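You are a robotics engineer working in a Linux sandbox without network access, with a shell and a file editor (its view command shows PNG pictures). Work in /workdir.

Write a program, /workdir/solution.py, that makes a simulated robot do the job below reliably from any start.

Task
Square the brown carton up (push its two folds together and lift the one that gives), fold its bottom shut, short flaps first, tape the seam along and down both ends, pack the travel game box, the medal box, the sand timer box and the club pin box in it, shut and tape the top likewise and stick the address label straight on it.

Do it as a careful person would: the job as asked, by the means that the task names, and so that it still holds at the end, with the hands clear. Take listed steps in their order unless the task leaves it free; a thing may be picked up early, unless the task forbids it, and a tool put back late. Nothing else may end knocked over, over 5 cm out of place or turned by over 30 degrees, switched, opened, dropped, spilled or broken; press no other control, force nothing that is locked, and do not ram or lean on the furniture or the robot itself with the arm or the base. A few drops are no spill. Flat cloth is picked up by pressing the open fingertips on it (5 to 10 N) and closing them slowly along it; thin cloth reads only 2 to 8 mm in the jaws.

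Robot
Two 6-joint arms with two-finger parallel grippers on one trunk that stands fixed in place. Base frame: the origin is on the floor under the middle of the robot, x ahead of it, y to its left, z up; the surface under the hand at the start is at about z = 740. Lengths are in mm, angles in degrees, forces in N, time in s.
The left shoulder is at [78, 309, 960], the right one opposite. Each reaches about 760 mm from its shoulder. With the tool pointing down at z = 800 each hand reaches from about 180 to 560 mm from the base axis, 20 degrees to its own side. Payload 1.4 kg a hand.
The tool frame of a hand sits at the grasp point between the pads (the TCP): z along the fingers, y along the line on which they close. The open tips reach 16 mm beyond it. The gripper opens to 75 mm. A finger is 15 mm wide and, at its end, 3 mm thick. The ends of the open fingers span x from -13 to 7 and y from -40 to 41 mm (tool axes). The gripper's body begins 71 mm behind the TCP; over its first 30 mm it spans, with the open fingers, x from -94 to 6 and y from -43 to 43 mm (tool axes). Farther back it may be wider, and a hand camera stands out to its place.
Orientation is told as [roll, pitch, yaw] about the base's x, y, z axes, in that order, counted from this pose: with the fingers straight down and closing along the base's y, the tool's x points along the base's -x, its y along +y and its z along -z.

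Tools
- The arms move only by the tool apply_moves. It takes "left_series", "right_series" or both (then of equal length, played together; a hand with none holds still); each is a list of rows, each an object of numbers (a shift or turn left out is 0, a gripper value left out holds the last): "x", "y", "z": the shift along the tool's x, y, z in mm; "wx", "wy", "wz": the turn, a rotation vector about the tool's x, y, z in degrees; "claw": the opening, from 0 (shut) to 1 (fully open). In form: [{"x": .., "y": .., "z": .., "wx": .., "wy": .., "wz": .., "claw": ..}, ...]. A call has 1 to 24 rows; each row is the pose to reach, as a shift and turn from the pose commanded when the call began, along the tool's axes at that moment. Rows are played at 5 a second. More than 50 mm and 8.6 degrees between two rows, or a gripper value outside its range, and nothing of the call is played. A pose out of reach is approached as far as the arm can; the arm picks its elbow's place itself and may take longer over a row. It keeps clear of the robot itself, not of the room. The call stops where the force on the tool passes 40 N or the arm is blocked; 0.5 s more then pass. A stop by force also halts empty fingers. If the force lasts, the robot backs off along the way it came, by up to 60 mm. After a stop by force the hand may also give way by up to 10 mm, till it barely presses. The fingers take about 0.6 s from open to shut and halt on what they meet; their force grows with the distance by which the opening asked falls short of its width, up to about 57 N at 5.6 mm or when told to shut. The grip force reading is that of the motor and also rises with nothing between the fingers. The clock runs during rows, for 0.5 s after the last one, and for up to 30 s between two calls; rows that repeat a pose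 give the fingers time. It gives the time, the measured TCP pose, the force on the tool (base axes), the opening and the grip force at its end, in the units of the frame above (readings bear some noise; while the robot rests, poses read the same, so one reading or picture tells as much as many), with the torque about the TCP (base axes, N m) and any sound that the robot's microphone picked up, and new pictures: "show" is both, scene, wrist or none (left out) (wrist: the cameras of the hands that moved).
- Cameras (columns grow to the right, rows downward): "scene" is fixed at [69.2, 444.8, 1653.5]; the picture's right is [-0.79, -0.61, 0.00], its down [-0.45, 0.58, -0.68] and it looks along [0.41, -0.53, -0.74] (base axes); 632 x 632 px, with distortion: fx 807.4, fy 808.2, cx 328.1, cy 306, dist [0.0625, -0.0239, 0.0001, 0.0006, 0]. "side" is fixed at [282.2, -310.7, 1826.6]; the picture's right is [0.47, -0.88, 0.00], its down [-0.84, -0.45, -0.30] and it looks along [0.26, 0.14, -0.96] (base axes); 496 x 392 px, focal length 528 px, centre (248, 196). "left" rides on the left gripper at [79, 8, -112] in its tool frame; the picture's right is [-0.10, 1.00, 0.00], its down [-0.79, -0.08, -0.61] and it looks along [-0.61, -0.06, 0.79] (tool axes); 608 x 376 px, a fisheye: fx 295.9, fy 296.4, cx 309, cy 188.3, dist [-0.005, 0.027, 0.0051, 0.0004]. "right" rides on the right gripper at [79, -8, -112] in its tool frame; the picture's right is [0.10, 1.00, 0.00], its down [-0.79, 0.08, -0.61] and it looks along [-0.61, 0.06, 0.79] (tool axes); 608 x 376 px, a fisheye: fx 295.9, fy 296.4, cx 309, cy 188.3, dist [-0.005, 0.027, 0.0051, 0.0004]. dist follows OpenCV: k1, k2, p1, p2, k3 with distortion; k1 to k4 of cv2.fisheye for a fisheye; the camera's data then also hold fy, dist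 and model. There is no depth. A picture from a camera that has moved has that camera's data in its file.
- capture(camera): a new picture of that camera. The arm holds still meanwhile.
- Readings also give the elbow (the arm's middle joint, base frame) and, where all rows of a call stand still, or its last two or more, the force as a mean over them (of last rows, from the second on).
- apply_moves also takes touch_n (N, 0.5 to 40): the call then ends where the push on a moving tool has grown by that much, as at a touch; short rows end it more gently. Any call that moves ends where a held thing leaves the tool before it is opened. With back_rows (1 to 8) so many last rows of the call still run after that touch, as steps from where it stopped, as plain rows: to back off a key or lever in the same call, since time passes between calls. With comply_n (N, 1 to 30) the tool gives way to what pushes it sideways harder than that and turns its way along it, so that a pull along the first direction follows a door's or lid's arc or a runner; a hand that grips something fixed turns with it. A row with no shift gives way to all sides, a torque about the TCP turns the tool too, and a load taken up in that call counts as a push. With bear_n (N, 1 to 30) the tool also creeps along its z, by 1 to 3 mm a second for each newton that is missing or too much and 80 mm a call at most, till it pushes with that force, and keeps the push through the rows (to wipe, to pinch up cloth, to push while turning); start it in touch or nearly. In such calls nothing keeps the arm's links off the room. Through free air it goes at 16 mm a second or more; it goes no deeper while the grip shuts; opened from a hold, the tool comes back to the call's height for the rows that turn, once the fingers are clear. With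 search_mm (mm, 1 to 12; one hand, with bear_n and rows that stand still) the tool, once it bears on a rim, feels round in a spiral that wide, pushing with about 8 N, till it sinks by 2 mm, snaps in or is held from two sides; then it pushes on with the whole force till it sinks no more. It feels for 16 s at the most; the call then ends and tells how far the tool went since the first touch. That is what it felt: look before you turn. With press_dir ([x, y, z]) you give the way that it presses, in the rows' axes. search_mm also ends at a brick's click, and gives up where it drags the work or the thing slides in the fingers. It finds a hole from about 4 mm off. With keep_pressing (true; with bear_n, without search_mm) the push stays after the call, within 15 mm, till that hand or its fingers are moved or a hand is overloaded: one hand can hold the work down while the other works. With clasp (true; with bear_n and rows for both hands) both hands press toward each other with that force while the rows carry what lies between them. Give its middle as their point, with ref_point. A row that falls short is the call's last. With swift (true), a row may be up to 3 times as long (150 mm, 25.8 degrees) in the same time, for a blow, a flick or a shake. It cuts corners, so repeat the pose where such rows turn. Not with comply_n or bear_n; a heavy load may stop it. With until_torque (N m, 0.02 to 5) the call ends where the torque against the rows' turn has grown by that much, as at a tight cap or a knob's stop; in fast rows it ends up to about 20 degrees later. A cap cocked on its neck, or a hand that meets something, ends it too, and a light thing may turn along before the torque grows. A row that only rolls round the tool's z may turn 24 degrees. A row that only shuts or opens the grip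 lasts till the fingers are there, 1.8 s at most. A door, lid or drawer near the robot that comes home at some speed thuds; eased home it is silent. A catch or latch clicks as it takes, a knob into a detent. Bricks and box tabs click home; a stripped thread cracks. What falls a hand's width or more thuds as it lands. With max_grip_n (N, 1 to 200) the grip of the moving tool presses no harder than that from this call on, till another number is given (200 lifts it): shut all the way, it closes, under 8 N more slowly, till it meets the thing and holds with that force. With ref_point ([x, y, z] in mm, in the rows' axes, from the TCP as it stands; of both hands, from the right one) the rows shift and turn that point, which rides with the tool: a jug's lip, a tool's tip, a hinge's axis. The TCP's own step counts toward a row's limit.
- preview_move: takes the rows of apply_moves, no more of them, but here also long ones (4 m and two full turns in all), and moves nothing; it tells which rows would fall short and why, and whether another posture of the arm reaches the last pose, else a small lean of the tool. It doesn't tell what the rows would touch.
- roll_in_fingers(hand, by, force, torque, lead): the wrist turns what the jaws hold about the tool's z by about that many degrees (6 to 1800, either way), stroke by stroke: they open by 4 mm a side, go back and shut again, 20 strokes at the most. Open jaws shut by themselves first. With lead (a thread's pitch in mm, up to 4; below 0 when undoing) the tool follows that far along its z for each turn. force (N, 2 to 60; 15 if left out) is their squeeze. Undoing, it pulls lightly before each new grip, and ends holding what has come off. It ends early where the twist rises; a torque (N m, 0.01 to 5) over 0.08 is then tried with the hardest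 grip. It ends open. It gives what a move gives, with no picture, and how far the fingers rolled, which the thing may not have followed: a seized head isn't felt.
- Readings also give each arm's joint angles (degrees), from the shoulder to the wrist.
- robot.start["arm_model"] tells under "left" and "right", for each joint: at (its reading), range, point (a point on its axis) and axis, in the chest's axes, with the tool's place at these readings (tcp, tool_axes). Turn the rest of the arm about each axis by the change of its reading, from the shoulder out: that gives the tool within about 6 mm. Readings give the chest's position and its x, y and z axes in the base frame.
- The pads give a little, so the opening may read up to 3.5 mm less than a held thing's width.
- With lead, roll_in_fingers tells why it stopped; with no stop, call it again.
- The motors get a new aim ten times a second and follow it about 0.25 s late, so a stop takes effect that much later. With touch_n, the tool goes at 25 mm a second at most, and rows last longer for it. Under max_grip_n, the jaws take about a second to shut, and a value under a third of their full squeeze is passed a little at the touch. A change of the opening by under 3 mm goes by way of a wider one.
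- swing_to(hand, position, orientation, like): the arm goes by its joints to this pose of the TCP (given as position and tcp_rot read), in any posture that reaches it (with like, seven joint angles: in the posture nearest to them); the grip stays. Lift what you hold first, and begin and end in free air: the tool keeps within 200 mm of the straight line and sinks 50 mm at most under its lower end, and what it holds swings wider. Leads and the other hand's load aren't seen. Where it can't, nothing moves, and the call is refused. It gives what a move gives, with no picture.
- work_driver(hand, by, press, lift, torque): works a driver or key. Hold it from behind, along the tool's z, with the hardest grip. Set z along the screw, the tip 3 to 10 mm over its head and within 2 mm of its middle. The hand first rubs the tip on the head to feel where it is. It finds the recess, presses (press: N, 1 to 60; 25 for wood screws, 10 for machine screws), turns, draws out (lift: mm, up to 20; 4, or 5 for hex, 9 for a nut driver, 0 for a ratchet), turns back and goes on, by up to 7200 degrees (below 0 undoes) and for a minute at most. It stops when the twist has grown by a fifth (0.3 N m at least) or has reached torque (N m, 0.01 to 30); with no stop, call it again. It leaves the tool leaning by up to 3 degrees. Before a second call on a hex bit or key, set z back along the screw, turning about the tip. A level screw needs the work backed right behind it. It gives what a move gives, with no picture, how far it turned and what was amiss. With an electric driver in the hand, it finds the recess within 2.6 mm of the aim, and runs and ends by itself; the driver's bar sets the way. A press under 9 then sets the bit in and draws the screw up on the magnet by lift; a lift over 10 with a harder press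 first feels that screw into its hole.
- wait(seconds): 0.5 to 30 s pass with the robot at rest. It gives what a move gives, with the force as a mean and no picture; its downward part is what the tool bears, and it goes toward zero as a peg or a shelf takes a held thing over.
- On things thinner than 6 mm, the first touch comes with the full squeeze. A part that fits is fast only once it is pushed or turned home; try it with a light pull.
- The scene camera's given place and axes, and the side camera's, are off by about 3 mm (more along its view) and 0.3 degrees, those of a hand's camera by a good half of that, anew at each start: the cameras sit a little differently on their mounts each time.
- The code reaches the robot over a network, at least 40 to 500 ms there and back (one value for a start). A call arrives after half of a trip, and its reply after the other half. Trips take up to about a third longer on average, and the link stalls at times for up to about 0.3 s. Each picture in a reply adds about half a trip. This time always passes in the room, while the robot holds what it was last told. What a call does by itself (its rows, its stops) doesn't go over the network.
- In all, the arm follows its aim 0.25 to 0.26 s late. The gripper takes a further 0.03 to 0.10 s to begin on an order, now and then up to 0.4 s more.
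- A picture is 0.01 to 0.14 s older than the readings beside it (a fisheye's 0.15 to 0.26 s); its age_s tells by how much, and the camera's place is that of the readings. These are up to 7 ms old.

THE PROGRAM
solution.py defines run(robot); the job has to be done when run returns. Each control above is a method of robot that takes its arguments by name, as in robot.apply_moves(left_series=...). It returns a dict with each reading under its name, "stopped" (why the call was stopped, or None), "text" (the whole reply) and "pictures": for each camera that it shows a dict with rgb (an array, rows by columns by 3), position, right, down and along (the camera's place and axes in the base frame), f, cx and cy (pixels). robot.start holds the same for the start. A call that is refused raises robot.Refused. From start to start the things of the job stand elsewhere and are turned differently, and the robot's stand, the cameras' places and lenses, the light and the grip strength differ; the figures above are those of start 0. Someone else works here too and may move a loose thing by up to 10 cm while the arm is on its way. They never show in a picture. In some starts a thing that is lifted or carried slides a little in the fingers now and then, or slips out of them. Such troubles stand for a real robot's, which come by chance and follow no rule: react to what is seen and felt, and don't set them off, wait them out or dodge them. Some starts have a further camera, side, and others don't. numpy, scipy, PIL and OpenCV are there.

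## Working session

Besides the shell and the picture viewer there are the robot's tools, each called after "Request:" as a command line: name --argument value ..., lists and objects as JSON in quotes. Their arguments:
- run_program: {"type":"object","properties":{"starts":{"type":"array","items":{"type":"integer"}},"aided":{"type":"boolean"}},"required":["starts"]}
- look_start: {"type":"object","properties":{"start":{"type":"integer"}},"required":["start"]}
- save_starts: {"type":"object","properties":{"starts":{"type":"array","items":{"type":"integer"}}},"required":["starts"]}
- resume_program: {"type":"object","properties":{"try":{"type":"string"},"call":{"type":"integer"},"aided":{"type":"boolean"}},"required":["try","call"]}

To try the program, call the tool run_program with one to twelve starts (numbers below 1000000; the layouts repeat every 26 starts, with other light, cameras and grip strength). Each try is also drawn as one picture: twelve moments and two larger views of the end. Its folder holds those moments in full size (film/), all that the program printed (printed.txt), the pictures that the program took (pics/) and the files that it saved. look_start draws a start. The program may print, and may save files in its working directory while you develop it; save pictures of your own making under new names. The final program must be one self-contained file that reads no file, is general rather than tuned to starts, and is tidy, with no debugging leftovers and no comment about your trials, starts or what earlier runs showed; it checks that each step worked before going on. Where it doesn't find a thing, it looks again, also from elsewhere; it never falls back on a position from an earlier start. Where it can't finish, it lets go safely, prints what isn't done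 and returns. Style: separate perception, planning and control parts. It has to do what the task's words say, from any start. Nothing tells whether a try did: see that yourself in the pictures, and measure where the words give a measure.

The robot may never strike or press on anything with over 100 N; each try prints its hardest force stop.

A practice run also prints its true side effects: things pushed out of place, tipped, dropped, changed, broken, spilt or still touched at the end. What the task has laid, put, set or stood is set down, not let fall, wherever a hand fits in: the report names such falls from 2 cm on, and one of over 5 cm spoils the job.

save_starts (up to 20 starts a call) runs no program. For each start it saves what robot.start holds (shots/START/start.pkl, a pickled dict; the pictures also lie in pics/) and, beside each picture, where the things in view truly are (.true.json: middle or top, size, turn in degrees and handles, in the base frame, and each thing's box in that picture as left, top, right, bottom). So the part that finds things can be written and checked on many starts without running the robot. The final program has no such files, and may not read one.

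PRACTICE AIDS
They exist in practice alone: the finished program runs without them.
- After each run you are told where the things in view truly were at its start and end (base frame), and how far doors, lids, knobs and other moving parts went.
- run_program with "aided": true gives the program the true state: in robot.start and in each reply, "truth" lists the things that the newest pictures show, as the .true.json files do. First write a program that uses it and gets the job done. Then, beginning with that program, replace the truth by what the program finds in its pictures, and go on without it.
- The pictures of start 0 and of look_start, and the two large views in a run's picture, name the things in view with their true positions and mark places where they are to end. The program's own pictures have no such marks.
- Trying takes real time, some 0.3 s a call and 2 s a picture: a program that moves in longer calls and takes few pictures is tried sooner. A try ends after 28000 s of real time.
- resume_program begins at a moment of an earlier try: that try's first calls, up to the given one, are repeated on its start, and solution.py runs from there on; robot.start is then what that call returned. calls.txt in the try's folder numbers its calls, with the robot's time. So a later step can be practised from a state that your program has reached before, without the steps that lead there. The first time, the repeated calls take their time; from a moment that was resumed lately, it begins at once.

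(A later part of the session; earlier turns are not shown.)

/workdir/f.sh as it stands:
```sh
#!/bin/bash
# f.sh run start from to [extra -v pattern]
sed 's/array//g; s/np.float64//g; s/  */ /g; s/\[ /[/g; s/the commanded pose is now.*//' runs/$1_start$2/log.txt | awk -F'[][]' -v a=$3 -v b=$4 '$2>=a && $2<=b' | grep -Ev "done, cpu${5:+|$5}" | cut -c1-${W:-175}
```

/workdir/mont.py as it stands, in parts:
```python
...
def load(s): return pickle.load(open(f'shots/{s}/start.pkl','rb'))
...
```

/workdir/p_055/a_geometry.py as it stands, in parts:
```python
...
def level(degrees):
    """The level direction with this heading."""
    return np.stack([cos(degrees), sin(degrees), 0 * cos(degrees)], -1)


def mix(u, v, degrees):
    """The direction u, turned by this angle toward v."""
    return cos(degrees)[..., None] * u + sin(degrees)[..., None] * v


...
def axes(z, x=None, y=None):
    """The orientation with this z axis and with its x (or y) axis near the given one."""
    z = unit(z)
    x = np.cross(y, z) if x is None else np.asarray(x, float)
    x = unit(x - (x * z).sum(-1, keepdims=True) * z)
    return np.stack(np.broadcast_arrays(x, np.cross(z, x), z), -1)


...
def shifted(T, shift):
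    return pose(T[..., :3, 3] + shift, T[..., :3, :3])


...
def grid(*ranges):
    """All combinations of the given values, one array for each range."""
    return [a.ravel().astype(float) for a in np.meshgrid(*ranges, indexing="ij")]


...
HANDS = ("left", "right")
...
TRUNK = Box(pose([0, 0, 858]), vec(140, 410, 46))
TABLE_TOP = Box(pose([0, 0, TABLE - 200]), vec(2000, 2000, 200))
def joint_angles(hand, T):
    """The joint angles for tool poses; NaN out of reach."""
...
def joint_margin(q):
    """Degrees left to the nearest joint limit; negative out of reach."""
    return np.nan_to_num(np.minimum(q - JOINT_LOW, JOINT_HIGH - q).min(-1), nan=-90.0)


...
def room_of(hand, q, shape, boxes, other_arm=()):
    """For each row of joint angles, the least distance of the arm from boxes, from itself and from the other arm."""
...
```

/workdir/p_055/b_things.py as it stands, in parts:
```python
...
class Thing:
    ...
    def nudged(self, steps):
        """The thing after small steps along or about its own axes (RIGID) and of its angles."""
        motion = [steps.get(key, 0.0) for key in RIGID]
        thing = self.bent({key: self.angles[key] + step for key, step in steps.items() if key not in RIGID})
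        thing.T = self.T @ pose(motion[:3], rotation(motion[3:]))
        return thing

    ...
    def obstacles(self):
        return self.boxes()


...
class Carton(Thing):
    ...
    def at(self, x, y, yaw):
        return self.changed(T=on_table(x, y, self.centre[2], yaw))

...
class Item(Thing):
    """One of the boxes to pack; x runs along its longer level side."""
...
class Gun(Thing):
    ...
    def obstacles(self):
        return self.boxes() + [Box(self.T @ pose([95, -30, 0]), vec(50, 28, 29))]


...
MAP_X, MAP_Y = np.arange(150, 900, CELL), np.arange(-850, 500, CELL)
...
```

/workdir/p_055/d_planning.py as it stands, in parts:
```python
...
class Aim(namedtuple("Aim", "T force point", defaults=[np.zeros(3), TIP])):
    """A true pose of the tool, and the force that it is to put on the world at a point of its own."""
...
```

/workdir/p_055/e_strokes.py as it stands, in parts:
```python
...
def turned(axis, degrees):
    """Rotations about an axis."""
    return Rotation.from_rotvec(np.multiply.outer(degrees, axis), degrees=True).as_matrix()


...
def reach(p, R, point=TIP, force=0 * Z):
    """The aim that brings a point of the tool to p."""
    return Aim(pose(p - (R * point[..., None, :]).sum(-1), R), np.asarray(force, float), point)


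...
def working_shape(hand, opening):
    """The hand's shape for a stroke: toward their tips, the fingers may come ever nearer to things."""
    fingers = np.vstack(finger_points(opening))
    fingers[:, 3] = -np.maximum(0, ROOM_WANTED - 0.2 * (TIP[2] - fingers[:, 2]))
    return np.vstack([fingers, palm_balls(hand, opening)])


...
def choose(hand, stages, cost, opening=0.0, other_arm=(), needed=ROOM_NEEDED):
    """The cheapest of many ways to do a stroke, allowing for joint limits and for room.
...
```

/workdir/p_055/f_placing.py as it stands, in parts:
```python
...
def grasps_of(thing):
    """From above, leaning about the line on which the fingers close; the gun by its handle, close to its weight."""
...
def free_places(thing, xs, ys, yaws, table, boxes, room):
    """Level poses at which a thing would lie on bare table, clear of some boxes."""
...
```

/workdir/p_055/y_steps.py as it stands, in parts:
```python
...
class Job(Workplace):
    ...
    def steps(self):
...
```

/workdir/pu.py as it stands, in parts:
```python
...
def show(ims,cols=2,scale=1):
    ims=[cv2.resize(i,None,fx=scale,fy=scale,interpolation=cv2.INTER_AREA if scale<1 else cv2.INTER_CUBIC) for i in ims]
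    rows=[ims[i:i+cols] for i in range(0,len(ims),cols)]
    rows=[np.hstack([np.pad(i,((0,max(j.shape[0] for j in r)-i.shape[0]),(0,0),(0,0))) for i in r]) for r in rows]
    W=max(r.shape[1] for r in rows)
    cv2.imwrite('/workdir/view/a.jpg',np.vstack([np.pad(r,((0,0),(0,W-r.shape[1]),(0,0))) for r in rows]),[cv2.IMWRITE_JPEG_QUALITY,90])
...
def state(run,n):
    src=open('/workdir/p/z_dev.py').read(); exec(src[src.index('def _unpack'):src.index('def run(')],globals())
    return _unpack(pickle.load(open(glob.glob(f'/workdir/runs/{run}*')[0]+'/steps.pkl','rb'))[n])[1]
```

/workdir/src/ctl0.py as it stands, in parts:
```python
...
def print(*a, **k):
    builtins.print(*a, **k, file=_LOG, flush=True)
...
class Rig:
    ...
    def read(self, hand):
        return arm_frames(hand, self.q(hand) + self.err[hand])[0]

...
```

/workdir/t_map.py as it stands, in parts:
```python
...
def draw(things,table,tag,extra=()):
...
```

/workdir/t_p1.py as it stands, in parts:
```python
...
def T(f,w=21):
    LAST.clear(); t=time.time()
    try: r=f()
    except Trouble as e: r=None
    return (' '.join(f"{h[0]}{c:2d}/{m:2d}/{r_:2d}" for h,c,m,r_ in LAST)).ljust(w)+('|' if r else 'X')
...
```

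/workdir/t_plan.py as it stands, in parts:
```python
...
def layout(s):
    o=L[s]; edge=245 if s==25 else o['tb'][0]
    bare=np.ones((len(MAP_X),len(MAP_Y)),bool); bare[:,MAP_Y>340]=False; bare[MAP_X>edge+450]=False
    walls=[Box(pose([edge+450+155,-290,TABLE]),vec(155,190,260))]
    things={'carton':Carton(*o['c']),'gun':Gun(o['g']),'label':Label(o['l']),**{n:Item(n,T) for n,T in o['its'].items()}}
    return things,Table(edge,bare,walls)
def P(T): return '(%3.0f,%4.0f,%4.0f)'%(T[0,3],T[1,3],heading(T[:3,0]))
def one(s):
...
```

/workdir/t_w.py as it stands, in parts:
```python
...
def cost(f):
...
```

View /workdir/view/a.jpg

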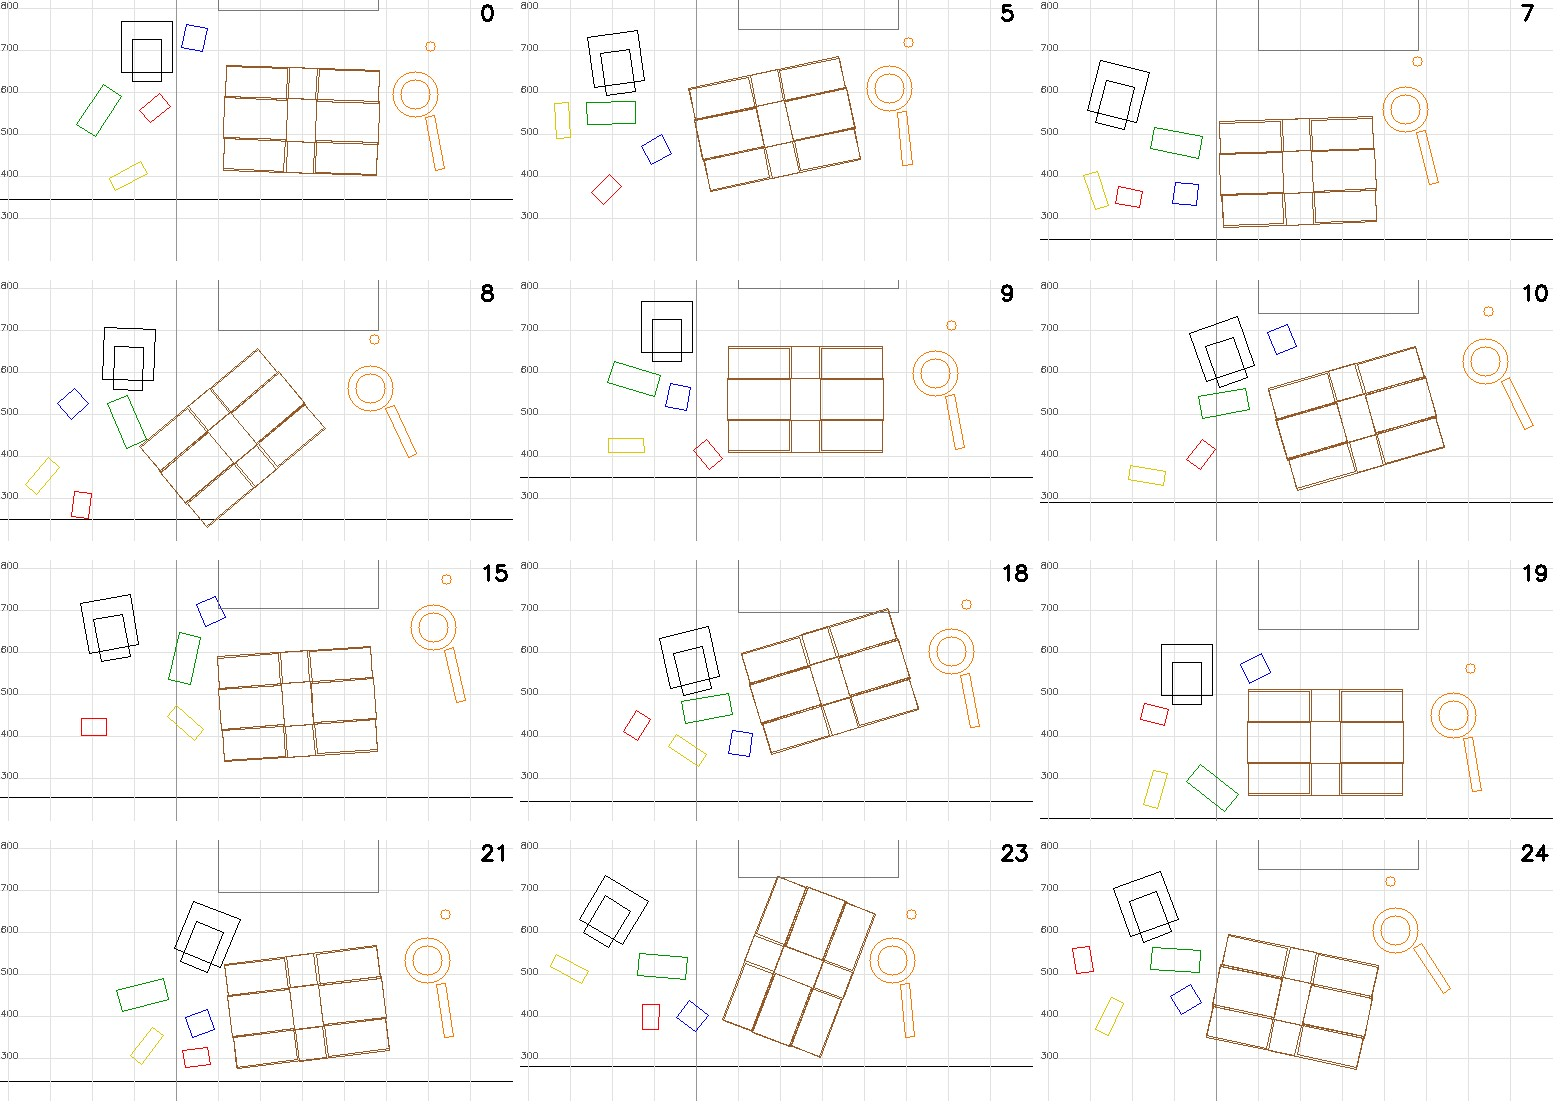

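```bash
cd /workdir; cat > t_far.py <<'E'
exec(open('/workdir/t_plan.py').read().split("def one(")[0])
def boxes(th,tb,*w): return [TRUNK,TABLE_TOP]+tb.walls+[b for n,t in th.items() if n not in w for b in t.obstacles()]
def can(thing,bx,hand):
    g=grasps_of(thing); best=None
    for width in set(g.width):
        k=g.width==width
        st=[(Aim(T@g.T[k]),bx) for T in (thing.T,shifted(thing.T,45*Z))]
        try: c=choose(hand,st,g.cost[k],width+8).cost; best=min(best or 999,c)
        except Trouble: pass
    return '  -' if best is None else '%3d'%best
for s in range(26):
    th,tb=layout(s); th['carton']=th['carton'].at(470,-330,-90) if s!=8 else th['carton']
    for n in [*Item.SIZES,'gun']:
        bx=boxes(th,tb,n,*(['carton'] if n=='gun' else []))
        hs=HANDS if n!='gun' else ['right']
        r=[can(th[n],bx,h) for h in hs]
        if all(x=='  -' or int(x)>45 for x in r):
            print(s,n[:5],P(th[n].T),r,'|',*[f"{d}:"+'/'.join(can(th[n].nudged({'rz':d}),bx,h).strip() for h in hs) for d in (-24,-12,12,24)])
E
OMP_NUM_THREADS=1 timeout 500 python3 t_far.py
```

```text
0 medal (729, -43, 168) ['  -', '  -'] | -24:-/- -12:-/- 12:-/- 24:-/-
10 gun (597,-664,  26) ['  -'] | -24:3 -12:- 12:- 24:-
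15 medal (698, -82,-157) ['  -', '  -'] | -24:-/- -12:-/- 12:-/- 24:-/-
```

```bash
cd /workdir; cat > dry_patch.py <<'E'
_parking=parking
def parking(item,table,boxes,keep_out):
    try: return _parking(item,table,boxes,keep_out)
    except Trouble:
        pl=free_places(item, range(260, 700, 25), range(-50, 420, 25), range(0, 180, 30), table, boxes + keep_out, 28)
        print(item.name,P(item.T),len(pl),sorted({(int(T[0,3]),int(T[1,3])) for T in pl})[:12])
        pickle.dump((keep_out,{n:t.T for n,t in JOB.things.items()}),open(f'zones{SS}.pkl','wb')); raise
_lay=Job.lay_out
def lay(self):
    global JOB; JOB=self; _lay(self)
Job.lay_out=lay
_layout=layout
def layout(s):
    global SS; SS=s; return _layout(s)
E
OMP_NUM_THREADS=1 timeout 500 python3 dry.py '[5,7,8,9,24]' | grep -v FAIL; python3 - <<'E'
exec(open('/workdir/t_map.py').read().split("if __name__")[0])
ims=[]
for s in (5,7,8,9,24):
    z,T=pickle.load(open(f'zones{s}.pkl','rb')); th,tb=layout(s)
    for n in Item.SIZES: th[n].T=T[n]
    ims.append(draw(th,tb,s,z)[:,:400])
show(ims,3,1)
for s in (27,28,32,42):
    n=min(pickle.load(open(f'runs/055_start{s}/steps.pkl','rb'))); tb=state(f'055_start{s}',n)['table']
    print(s,tb.edge,[int(MAP_Y[np.flatnonzero(~tb.bare[np.searchsorted(MAP_X,x)]&(MAP_Y>150))[0]]) for x in (tb.edge+40,tb.edge+150,tb.edge+300)],[int(MAP_X[np.flatnonzero(~tb.bare[:,np.searchsorted(MAP_Y,y)]&(MAP_X>tb.edge+30))[0]]) for y in (-600,-300,0,200)])
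E
```

```text
medal box (464,  95, -61) 23 [(685, -50), (685, -25), (685, 0), (685, 25), (685, 50)]
medal box (358,  73,  84) 53 [(610, 50), (635, -50), (635, -25), (635, 0), (635, 25), (635, 50), (635, 75), (635, 100), (660, -50), (660, -25), (660, 0), (660, 25)]
travel game box (483, 118,  23) 0 []
club pin box (405, -28,-140) 80 [(610, 175), (610, 200), (610, 225), (635, 200), (635, 225), (635, 250), (660, 200), (660, 225), (660, 250), (660, 275), (660, 300), (685, 200)]
travel game box (534,  97, -93) 7 [(685, -50), (685, -25), (685, 0)]Traceback (most recent call last):
  File "<stdin>", line 10, in <module>
IndexError: index 0 is out of bounds for axis 0 with size 0
```

View /workdir/view/a.jpg

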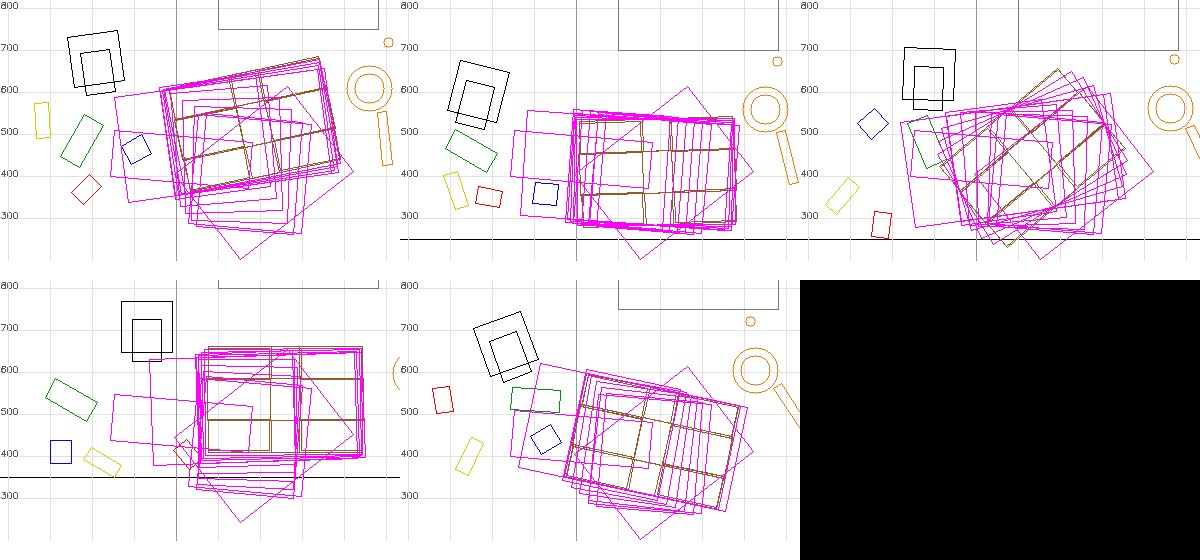

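```bash
cd /workdir; python3 - <<'E'
from pu import *
ims=[]
for r in ('055_start27','055_start28','055_start32','055_start42','054_start30','054_start37'):
    n=min(pickle.load(open(f'runs/{r}/steps.pkl','rb'))); tb=state(r,n)['table']
    im=cv2.cvtColor(np.uint8(tb.bare[::-1,::-1])*200+40,cv2.COLOR_GRAY2BGR)
    for y in (400,200,0,-200,-400,-600,-800): im[:,len(MAP_Y)-1-np.searchsorted(MAP_Y,y)]=(0,0,255) if y else (255,0,0)
    for x in (300,500,700): im[len(MAP_X)-1-np.searchsorted(MAP_X,x)]=(0,0,255)
    ims.append(im); print(r,tb.edge,sorted({int(w.T[0,3]-155) for w in tb.walls}))
show(ims,3,1.3)
E
```

```text
055_start27 250.0 [720, 725, 730, 745, 750, 755, 810, 840, 875]
055_start28 200.0 [675, 680, 685, 750, 760, 765, 805, 870]
055_start32 295.0 [765, 775, 780, 790, 835, 845]
055_start42 240.0 [690, 695, 700, 705, 710, 730, 745, 760, 765, 830]
054_start30 250.0 [725, 740, 755, 775, 800, 855]
054_start37 280.0 [775, 805, 820, 830, 875]
```

View /workdir/view/a.jpg

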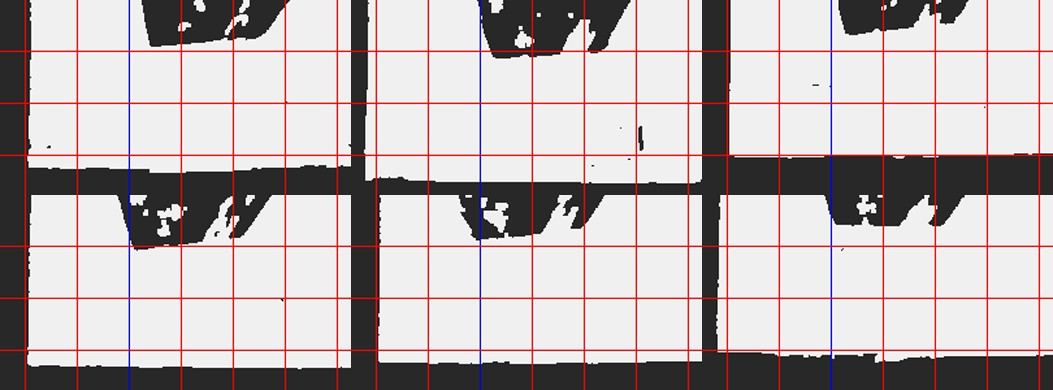

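```bash
cd /workdir; sed -i 's/bare\[:,MAP_Y>340\]=False; bare\[MAP_X>edge+450\]=False/bare[:,MAP_Y>390]=False/; s/walls=\[Box(pose(\[edge+450+155,-290,TABLE\]),vec(155,190,260))\]/walls=[Box(pose([edge+475+155,-230,TABLE]),vec(155,230,260))]/' t_plan.py; rm dry_patch.py; cat > t_far2.py <<'E'
exec(open('/workdir/t_far.py').read().split("for s in range")[0])
for s in (0,15,10):
    th,tb=layout(s); it=th['medal box']; th['carton']=th['carton'].at(470,-300,-90)
    for nw in (0,1):
      bx=boxes(th,tb._replace(walls=[]) if nw else tb,'medal box'); res=[]
      for hand in HANDS:
        turn,lean,off,tw,tilt=grid((0,90,180,270),range(-60,61,5),(-14,-7,0,7,14),range(-30,31,10),range(-20,21,10))
        R=turned(Z,turn+tw)@turned(X,tilt)@axes(mix(-Z,X,lean),y=Y)
        T=it.T@reach(off[:,None]*level(turn)+(13-15)*Z,R).T
        q=joint_angles(hand,T); m=joint_margin(q); ok=m>3
        if not ok.any(): continue
        room=room_of(hand,q[ok],working_shape(hand,70),bx); idx=np.flatnonzero(ok)[room>4]; room=room[room>4]
        c=np.abs(tw[idx])+1.5*np.abs(tilt[idx])+np.abs(off[idx])/5
        for j in np.argsort(c)[:3]: i=idx[j]; res.append(f"{hand[0]} turn{turn[i]:.0f} lean{lean[i]:.0f} off{off[i]:.0f} tw{tw[i]:.0f} tilt{tilt[i]:.0f} m{m[i]:.0f} r{room[j]:.0f}")
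      print(s,nw,res)
E
OMP_NUM_THREADS=1 timeout 500 python3 t_far2.py; sed -n '172,214p;255,296p' p/a_geometry.py
```

```text
0 0 ['r turn180 lean50 off-14 tw20 tilt10 m11 r8', 'r turn180 lean50 off0 tw10 tilt20 m6 r8', 'r turn180 lean50 off-7 tw10 tilt20 m16 r7']
0 1 ['r turn180 lean50 off-14 tw20 tilt10 m11 r8', 'r turn180 lean50 off0 tw10 tilt20 m6 r8', 'r turn180 lean50 off-7 tw10 tilt20 m16 r7']
15 0 ['r turn180 lean50 off0 tw0 tilt0 m36 r4', 'r turn180 lean50 off-7 tw0 tilt0 m40 r5', 'r turn180 lean45 off-14 tw0 tilt0 m33 r7']
15 1 ['r turn180 lean45 off0 tw0 tilt0 m22 r11', 'r turn180 lean50 off0 tw0 tilt0 m36 r6', 'r turn180 lean45 off-7 tw0 tilt0 m28 r9']
10 0 ['r turn180 lean45 off0 tw0 tilt0 m47 r17', 'r turn180 lean35 off0 tw0 tilt0 m21 r22', 'r turn180 lean40 off0 tw0 tilt0 m37 r21']
10 1 ['r turn180 lean45 off0 tw0 tilt0 m47 r17', 'r turn180 lean35 off0 tw0 tilt0 m21 r22', 'r turn180 lean40 off0 tw0 tilt0 m37 r21']
# =============================================================================
# MODELS: the robot
# =============================================================================
HANDS = ("left", "right")
OTHER = {"left": "right", "right": "left"}
SIDE = {"left": 1.0, "right": -1.0}
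ARM_BASE = {hand: vec(60, 300 * side, 960) for hand, side in SIDE.items()}
SHOULDER_OUT, UPPER_ARM, WRIST_LINK, CROOK = 20.0, 264.0, 74.0, 60.0
FOREARM, FOREARM_BEND = math.hypot(245, CROOK), math.degrees(math.atan2(CROOK, 245))
WRIST_IN_TOOL = vec(-44, 0, -166.3)
JOINT_LOW, JOINT_HIGH = vec(-148, -88, 18, -88, 2, -118), vec(173, 118, 175, 88, 178, 118)
FULL_OPENING = 75.0
TIP = vec(-1.5, 0, 17)                                          # the end of the shut fingers
TABLE = 740.0
TRUNK = Box(pose([0, 0, 858]), vec(140, 410, 46))
TABLE_TOP = Box(pose([0, 0, TABLE - 200]), vec(2000, 2000, 200))


def joint_angles(hand, T):
    """The joint angles for tool poses; NaN out of reach."""
    R, z = T[..., :3, :3], T[..., :3, 2]
    wrist = T[..., :3, 3] + R @ WRIST_IN_TOOL - ARM_BASE[hand]
    azimuth = np.degrees(np.arctan2(wrist[..., 1], wrist[..., 0]))
    out = level(azimuth)
    aside = np.degrees(np.arcsin(np.clip((z * level(azimuth + 90)).sum(-1), -1, 1)))
    pitch = np.degrees(np.arctan2(z[..., 2], (z * out).sum(-1)))
    ahead = norm(wrist[..., :2]) - SHOULDER_OUT - WRIST_LINK * cos(pitch)
    above = wrist[..., 2] - WRIST_LINK * sin(pitch)
    cosine = (ahead ** 2 + above ** 2 - UPPER_ARM ** 2 - FOREARM ** 2) / (2 * UPPER_ARM * FOREARM)
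    bend = np.degrees(np.arccos(np.where(np.abs(cosine) <= 1, cosine, np.nan)))
    upper = np.degrees(np.arctan2(above, ahead) + np.arctan2(FOREARM * sin(bend), UPPER_ARM + FOREARM * cosine))
    unrolled = mix(out, Z, pitch - 90)
    roll = np.degrees(np.arctan2((R[..., 0] * np.cross(z, unrolled)).sum(-1), (R[..., 0] * unrolled).sum(-1)))
    side = SIDE[hand]
    return np.stack([-side * azimuth, 90 - upper, bend + FOREARM_BEND, wrap(upper - bend - FOREARM_BEND - pitch),
                     90 + side * aside, -side * roll], -1)


def joint_margin(q):
    """Degrees left to the nearest joint limit; negative out of reach."""
    return np.nan_to_num(np.minimum(q - JOINT_LOW, JOINT_HIGH - q).min(-1), nan=-90.0)


# A finger that closes toward -y, in slices: z, least x, greatest x, thickness.
FINGER_SLICES = [(17, -7, 4, 3), (8, -14, 4.5, 5.5), (0, -20, 5, 8), (-12, -31, 5.5, 11.5), (-25, -42, 6, 15),
                 (-35, -56, 7, 18), (-45, -70, 7.5, 21), (-54, -94, 8, 24)]
FINGER = np.vstack([rod((x0, y, z), (x1, y, z), 0, 21) for z, x0, x1, thick in FINGER_SLICES for y in (0, thick)])
RAIL = rod((-86, 0, -68), (0, 0, -68), 8, 22)
PALM = np.vstack([rod((x, -33, -76), (x, 33, -76), 12, 22) for x in (-83, -56, -30, -3)]
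                 + [rod((-44, 0, -112), (-44, 0, -185), 30, 25), rod((-10, 0, -120), (65, 0, -120), 7, 15)])
MIRROR = vec(1, -1, 1, 1)


def finger_points(opening):
    finger = FINGER + [0, opening / 2, 0, 0]
    return finger, finger * MIRROR


def palm_balls(hand, opening):
    rail = RAIL + [0, max(35.0, opening / 2 + 16), 0, 0]
    return np.vstack([rail, rail * MIRROR, PALM, [[85, 8 * SIDE[hand], -117, 17]]])


def hand_balls(hand, opening):
    """The hand's shape in its tool frame."""
    return np.vstack([*finger_points(opening), palm_balls(hand, opening)])


def whole_arm(hand, q, shape):
    """The balls of an arm with this shape at its end."""
    posture = Posture(hand, q)
    return np.concatenate([placed(posture.tool, shape), posture.balls()], -2)


def room_of(hand, q, shape, boxes, other_arm=()):
    """For each row of joint angles, the least distance of the arm from boxes, from itself and from the other arm."""
    balls = whole_arm(hand, q, shape)
    end, upper_arm = balls[:, :len(shape)][:, shape[:, 3] > 0], balls[:, len(shape):len(shape) + 5]
    gaps = norm(end[:, :, None, :3] - upper_arm[:, None, :, :3]) - end[:, :, None, 3] - upper_arm[:, None, :, 3]
    room = np.minimum(gaps.min((1, 2)) - 6, room_to_balls(end, rod(ARM_BASE[hand] - 60 * Z, ARM_BASE[hand] + 20 * Z, 66, 20)))
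    if len(other_arm):
        room = np.minimum(room, room_to_balls(balls, other_arm) - 8)
    return np.minimum(room, room_to_boxes(balls, boxes))
```

```bash
cd /workdir; W=140 ./f.sh 055 28 331 378 | grep -i "hold\|travel\|TEXT"; W=200 ./f.sh 055 32 355 400 | grep -v "locate\|truth\|learnt" | cut -c1-190 | tail -22
```

```text
[338] TEXT ['stopped in row 24 (right hand): the held thing left the tool; 
[338] TROUBLE tape:2507 > lay_tape:2526 > _spy_travel:2691 > travel:1996 > play:1926 > send:1944 stopped in row 24 (right hand): the held th
[343] travel right miss [-12.4 -3.3 -20.5] 4.8
[344] travel left miss [5. -10.5 13. ] 5.6
[359] travel left miss [11.6 -11.7 30.7] 5.1
[369] travel left miss [11.6 -11.7 30.7] 5.1
[363] TEXT ['heard: rip']
[363] tape (-126, -30, 0, (5, 1)) [1.1 -0.7 -0.2] [-2.2 4.3 0.1] [2.5 -1.8 2. ]
[364] TEXT ['heard: rip']
[364] tape (-124, 24, 0, (0, 1)) [-4.8 1.4 -3.4] [0.1 0.2 0.2] [2.5 -1.8 2. ]
[365] TEXT ['heard: rip']
[365] tape (-95, 12.5, 0, (1, -6)) [15.9 -13.9 2.4] [-0.2 0. -5.1] [2.3 -1.5 1.8]
[366] TEXT ['heard: rip']
[366] tape (-60, 12.5, 0, (1, -6)) [-0.5 -0.2 2.7] [-0.3 0.5 -6. ] [2.4 -1.5 2.7]
[367] TEXT ['heard: rip']
[367] tape (-20, 12.5, 0, (1, -6)) [-1.7 0.4 2.9] [-0.4 0.4 -6.1] [2.4 -1.5 2.7]
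[368] TEXT ['heard: rip, rip']
[368] tape (20, 12.5, 0, (1, -6)) [0.7 0.1 2.3] [0.2 0.9 -7.4] [2.4 -1.5 2.7]
[371] TEXT ['heard: rip']
[371] tape (60, 12.5, 0, (1, -6)) [1.8 -1.3 2.3] [0.1 0.6 -6.9] [-1.7 1.4 -0.4]
[372] TEXT ['heard: rip']
[372] tape (100, 12.5, 0, (1, -6)) [0.7 -0.7 2.2] [0.3 0.7 -7.4] [-1.7 1.4 0.5]
[375] tape (101, 18, 0) [-4. 4.5 2.3] [0.3 -0.1 -0.4] [-2.5 -0.9 7.5]
[377] tape (104, 18, 52) [-6.6 2.2 0.9] [-2.8 0.1 1.2] [-2.7 -0.8 7.4]
[378] tape (132, -15, 52) [-0.8 -1.3 1.7] [-1.6 0.2 1.5] [-2.7 -0.8 7.4]
[379] TEXT ['right hand out of reach, approached as far as the arm can: row 3 (row 3: the arm would meet the other arm; short by 3.0 mm and 1.0 degrees)']
[379] TROUBLE tape:2507 > lay_tape:2546 > stroke:2519 > servo:1969 > move:1961 > play:1926 > send:1944 a row was out of reach
[379] FAILED attempt:2639 AssertionError()
```

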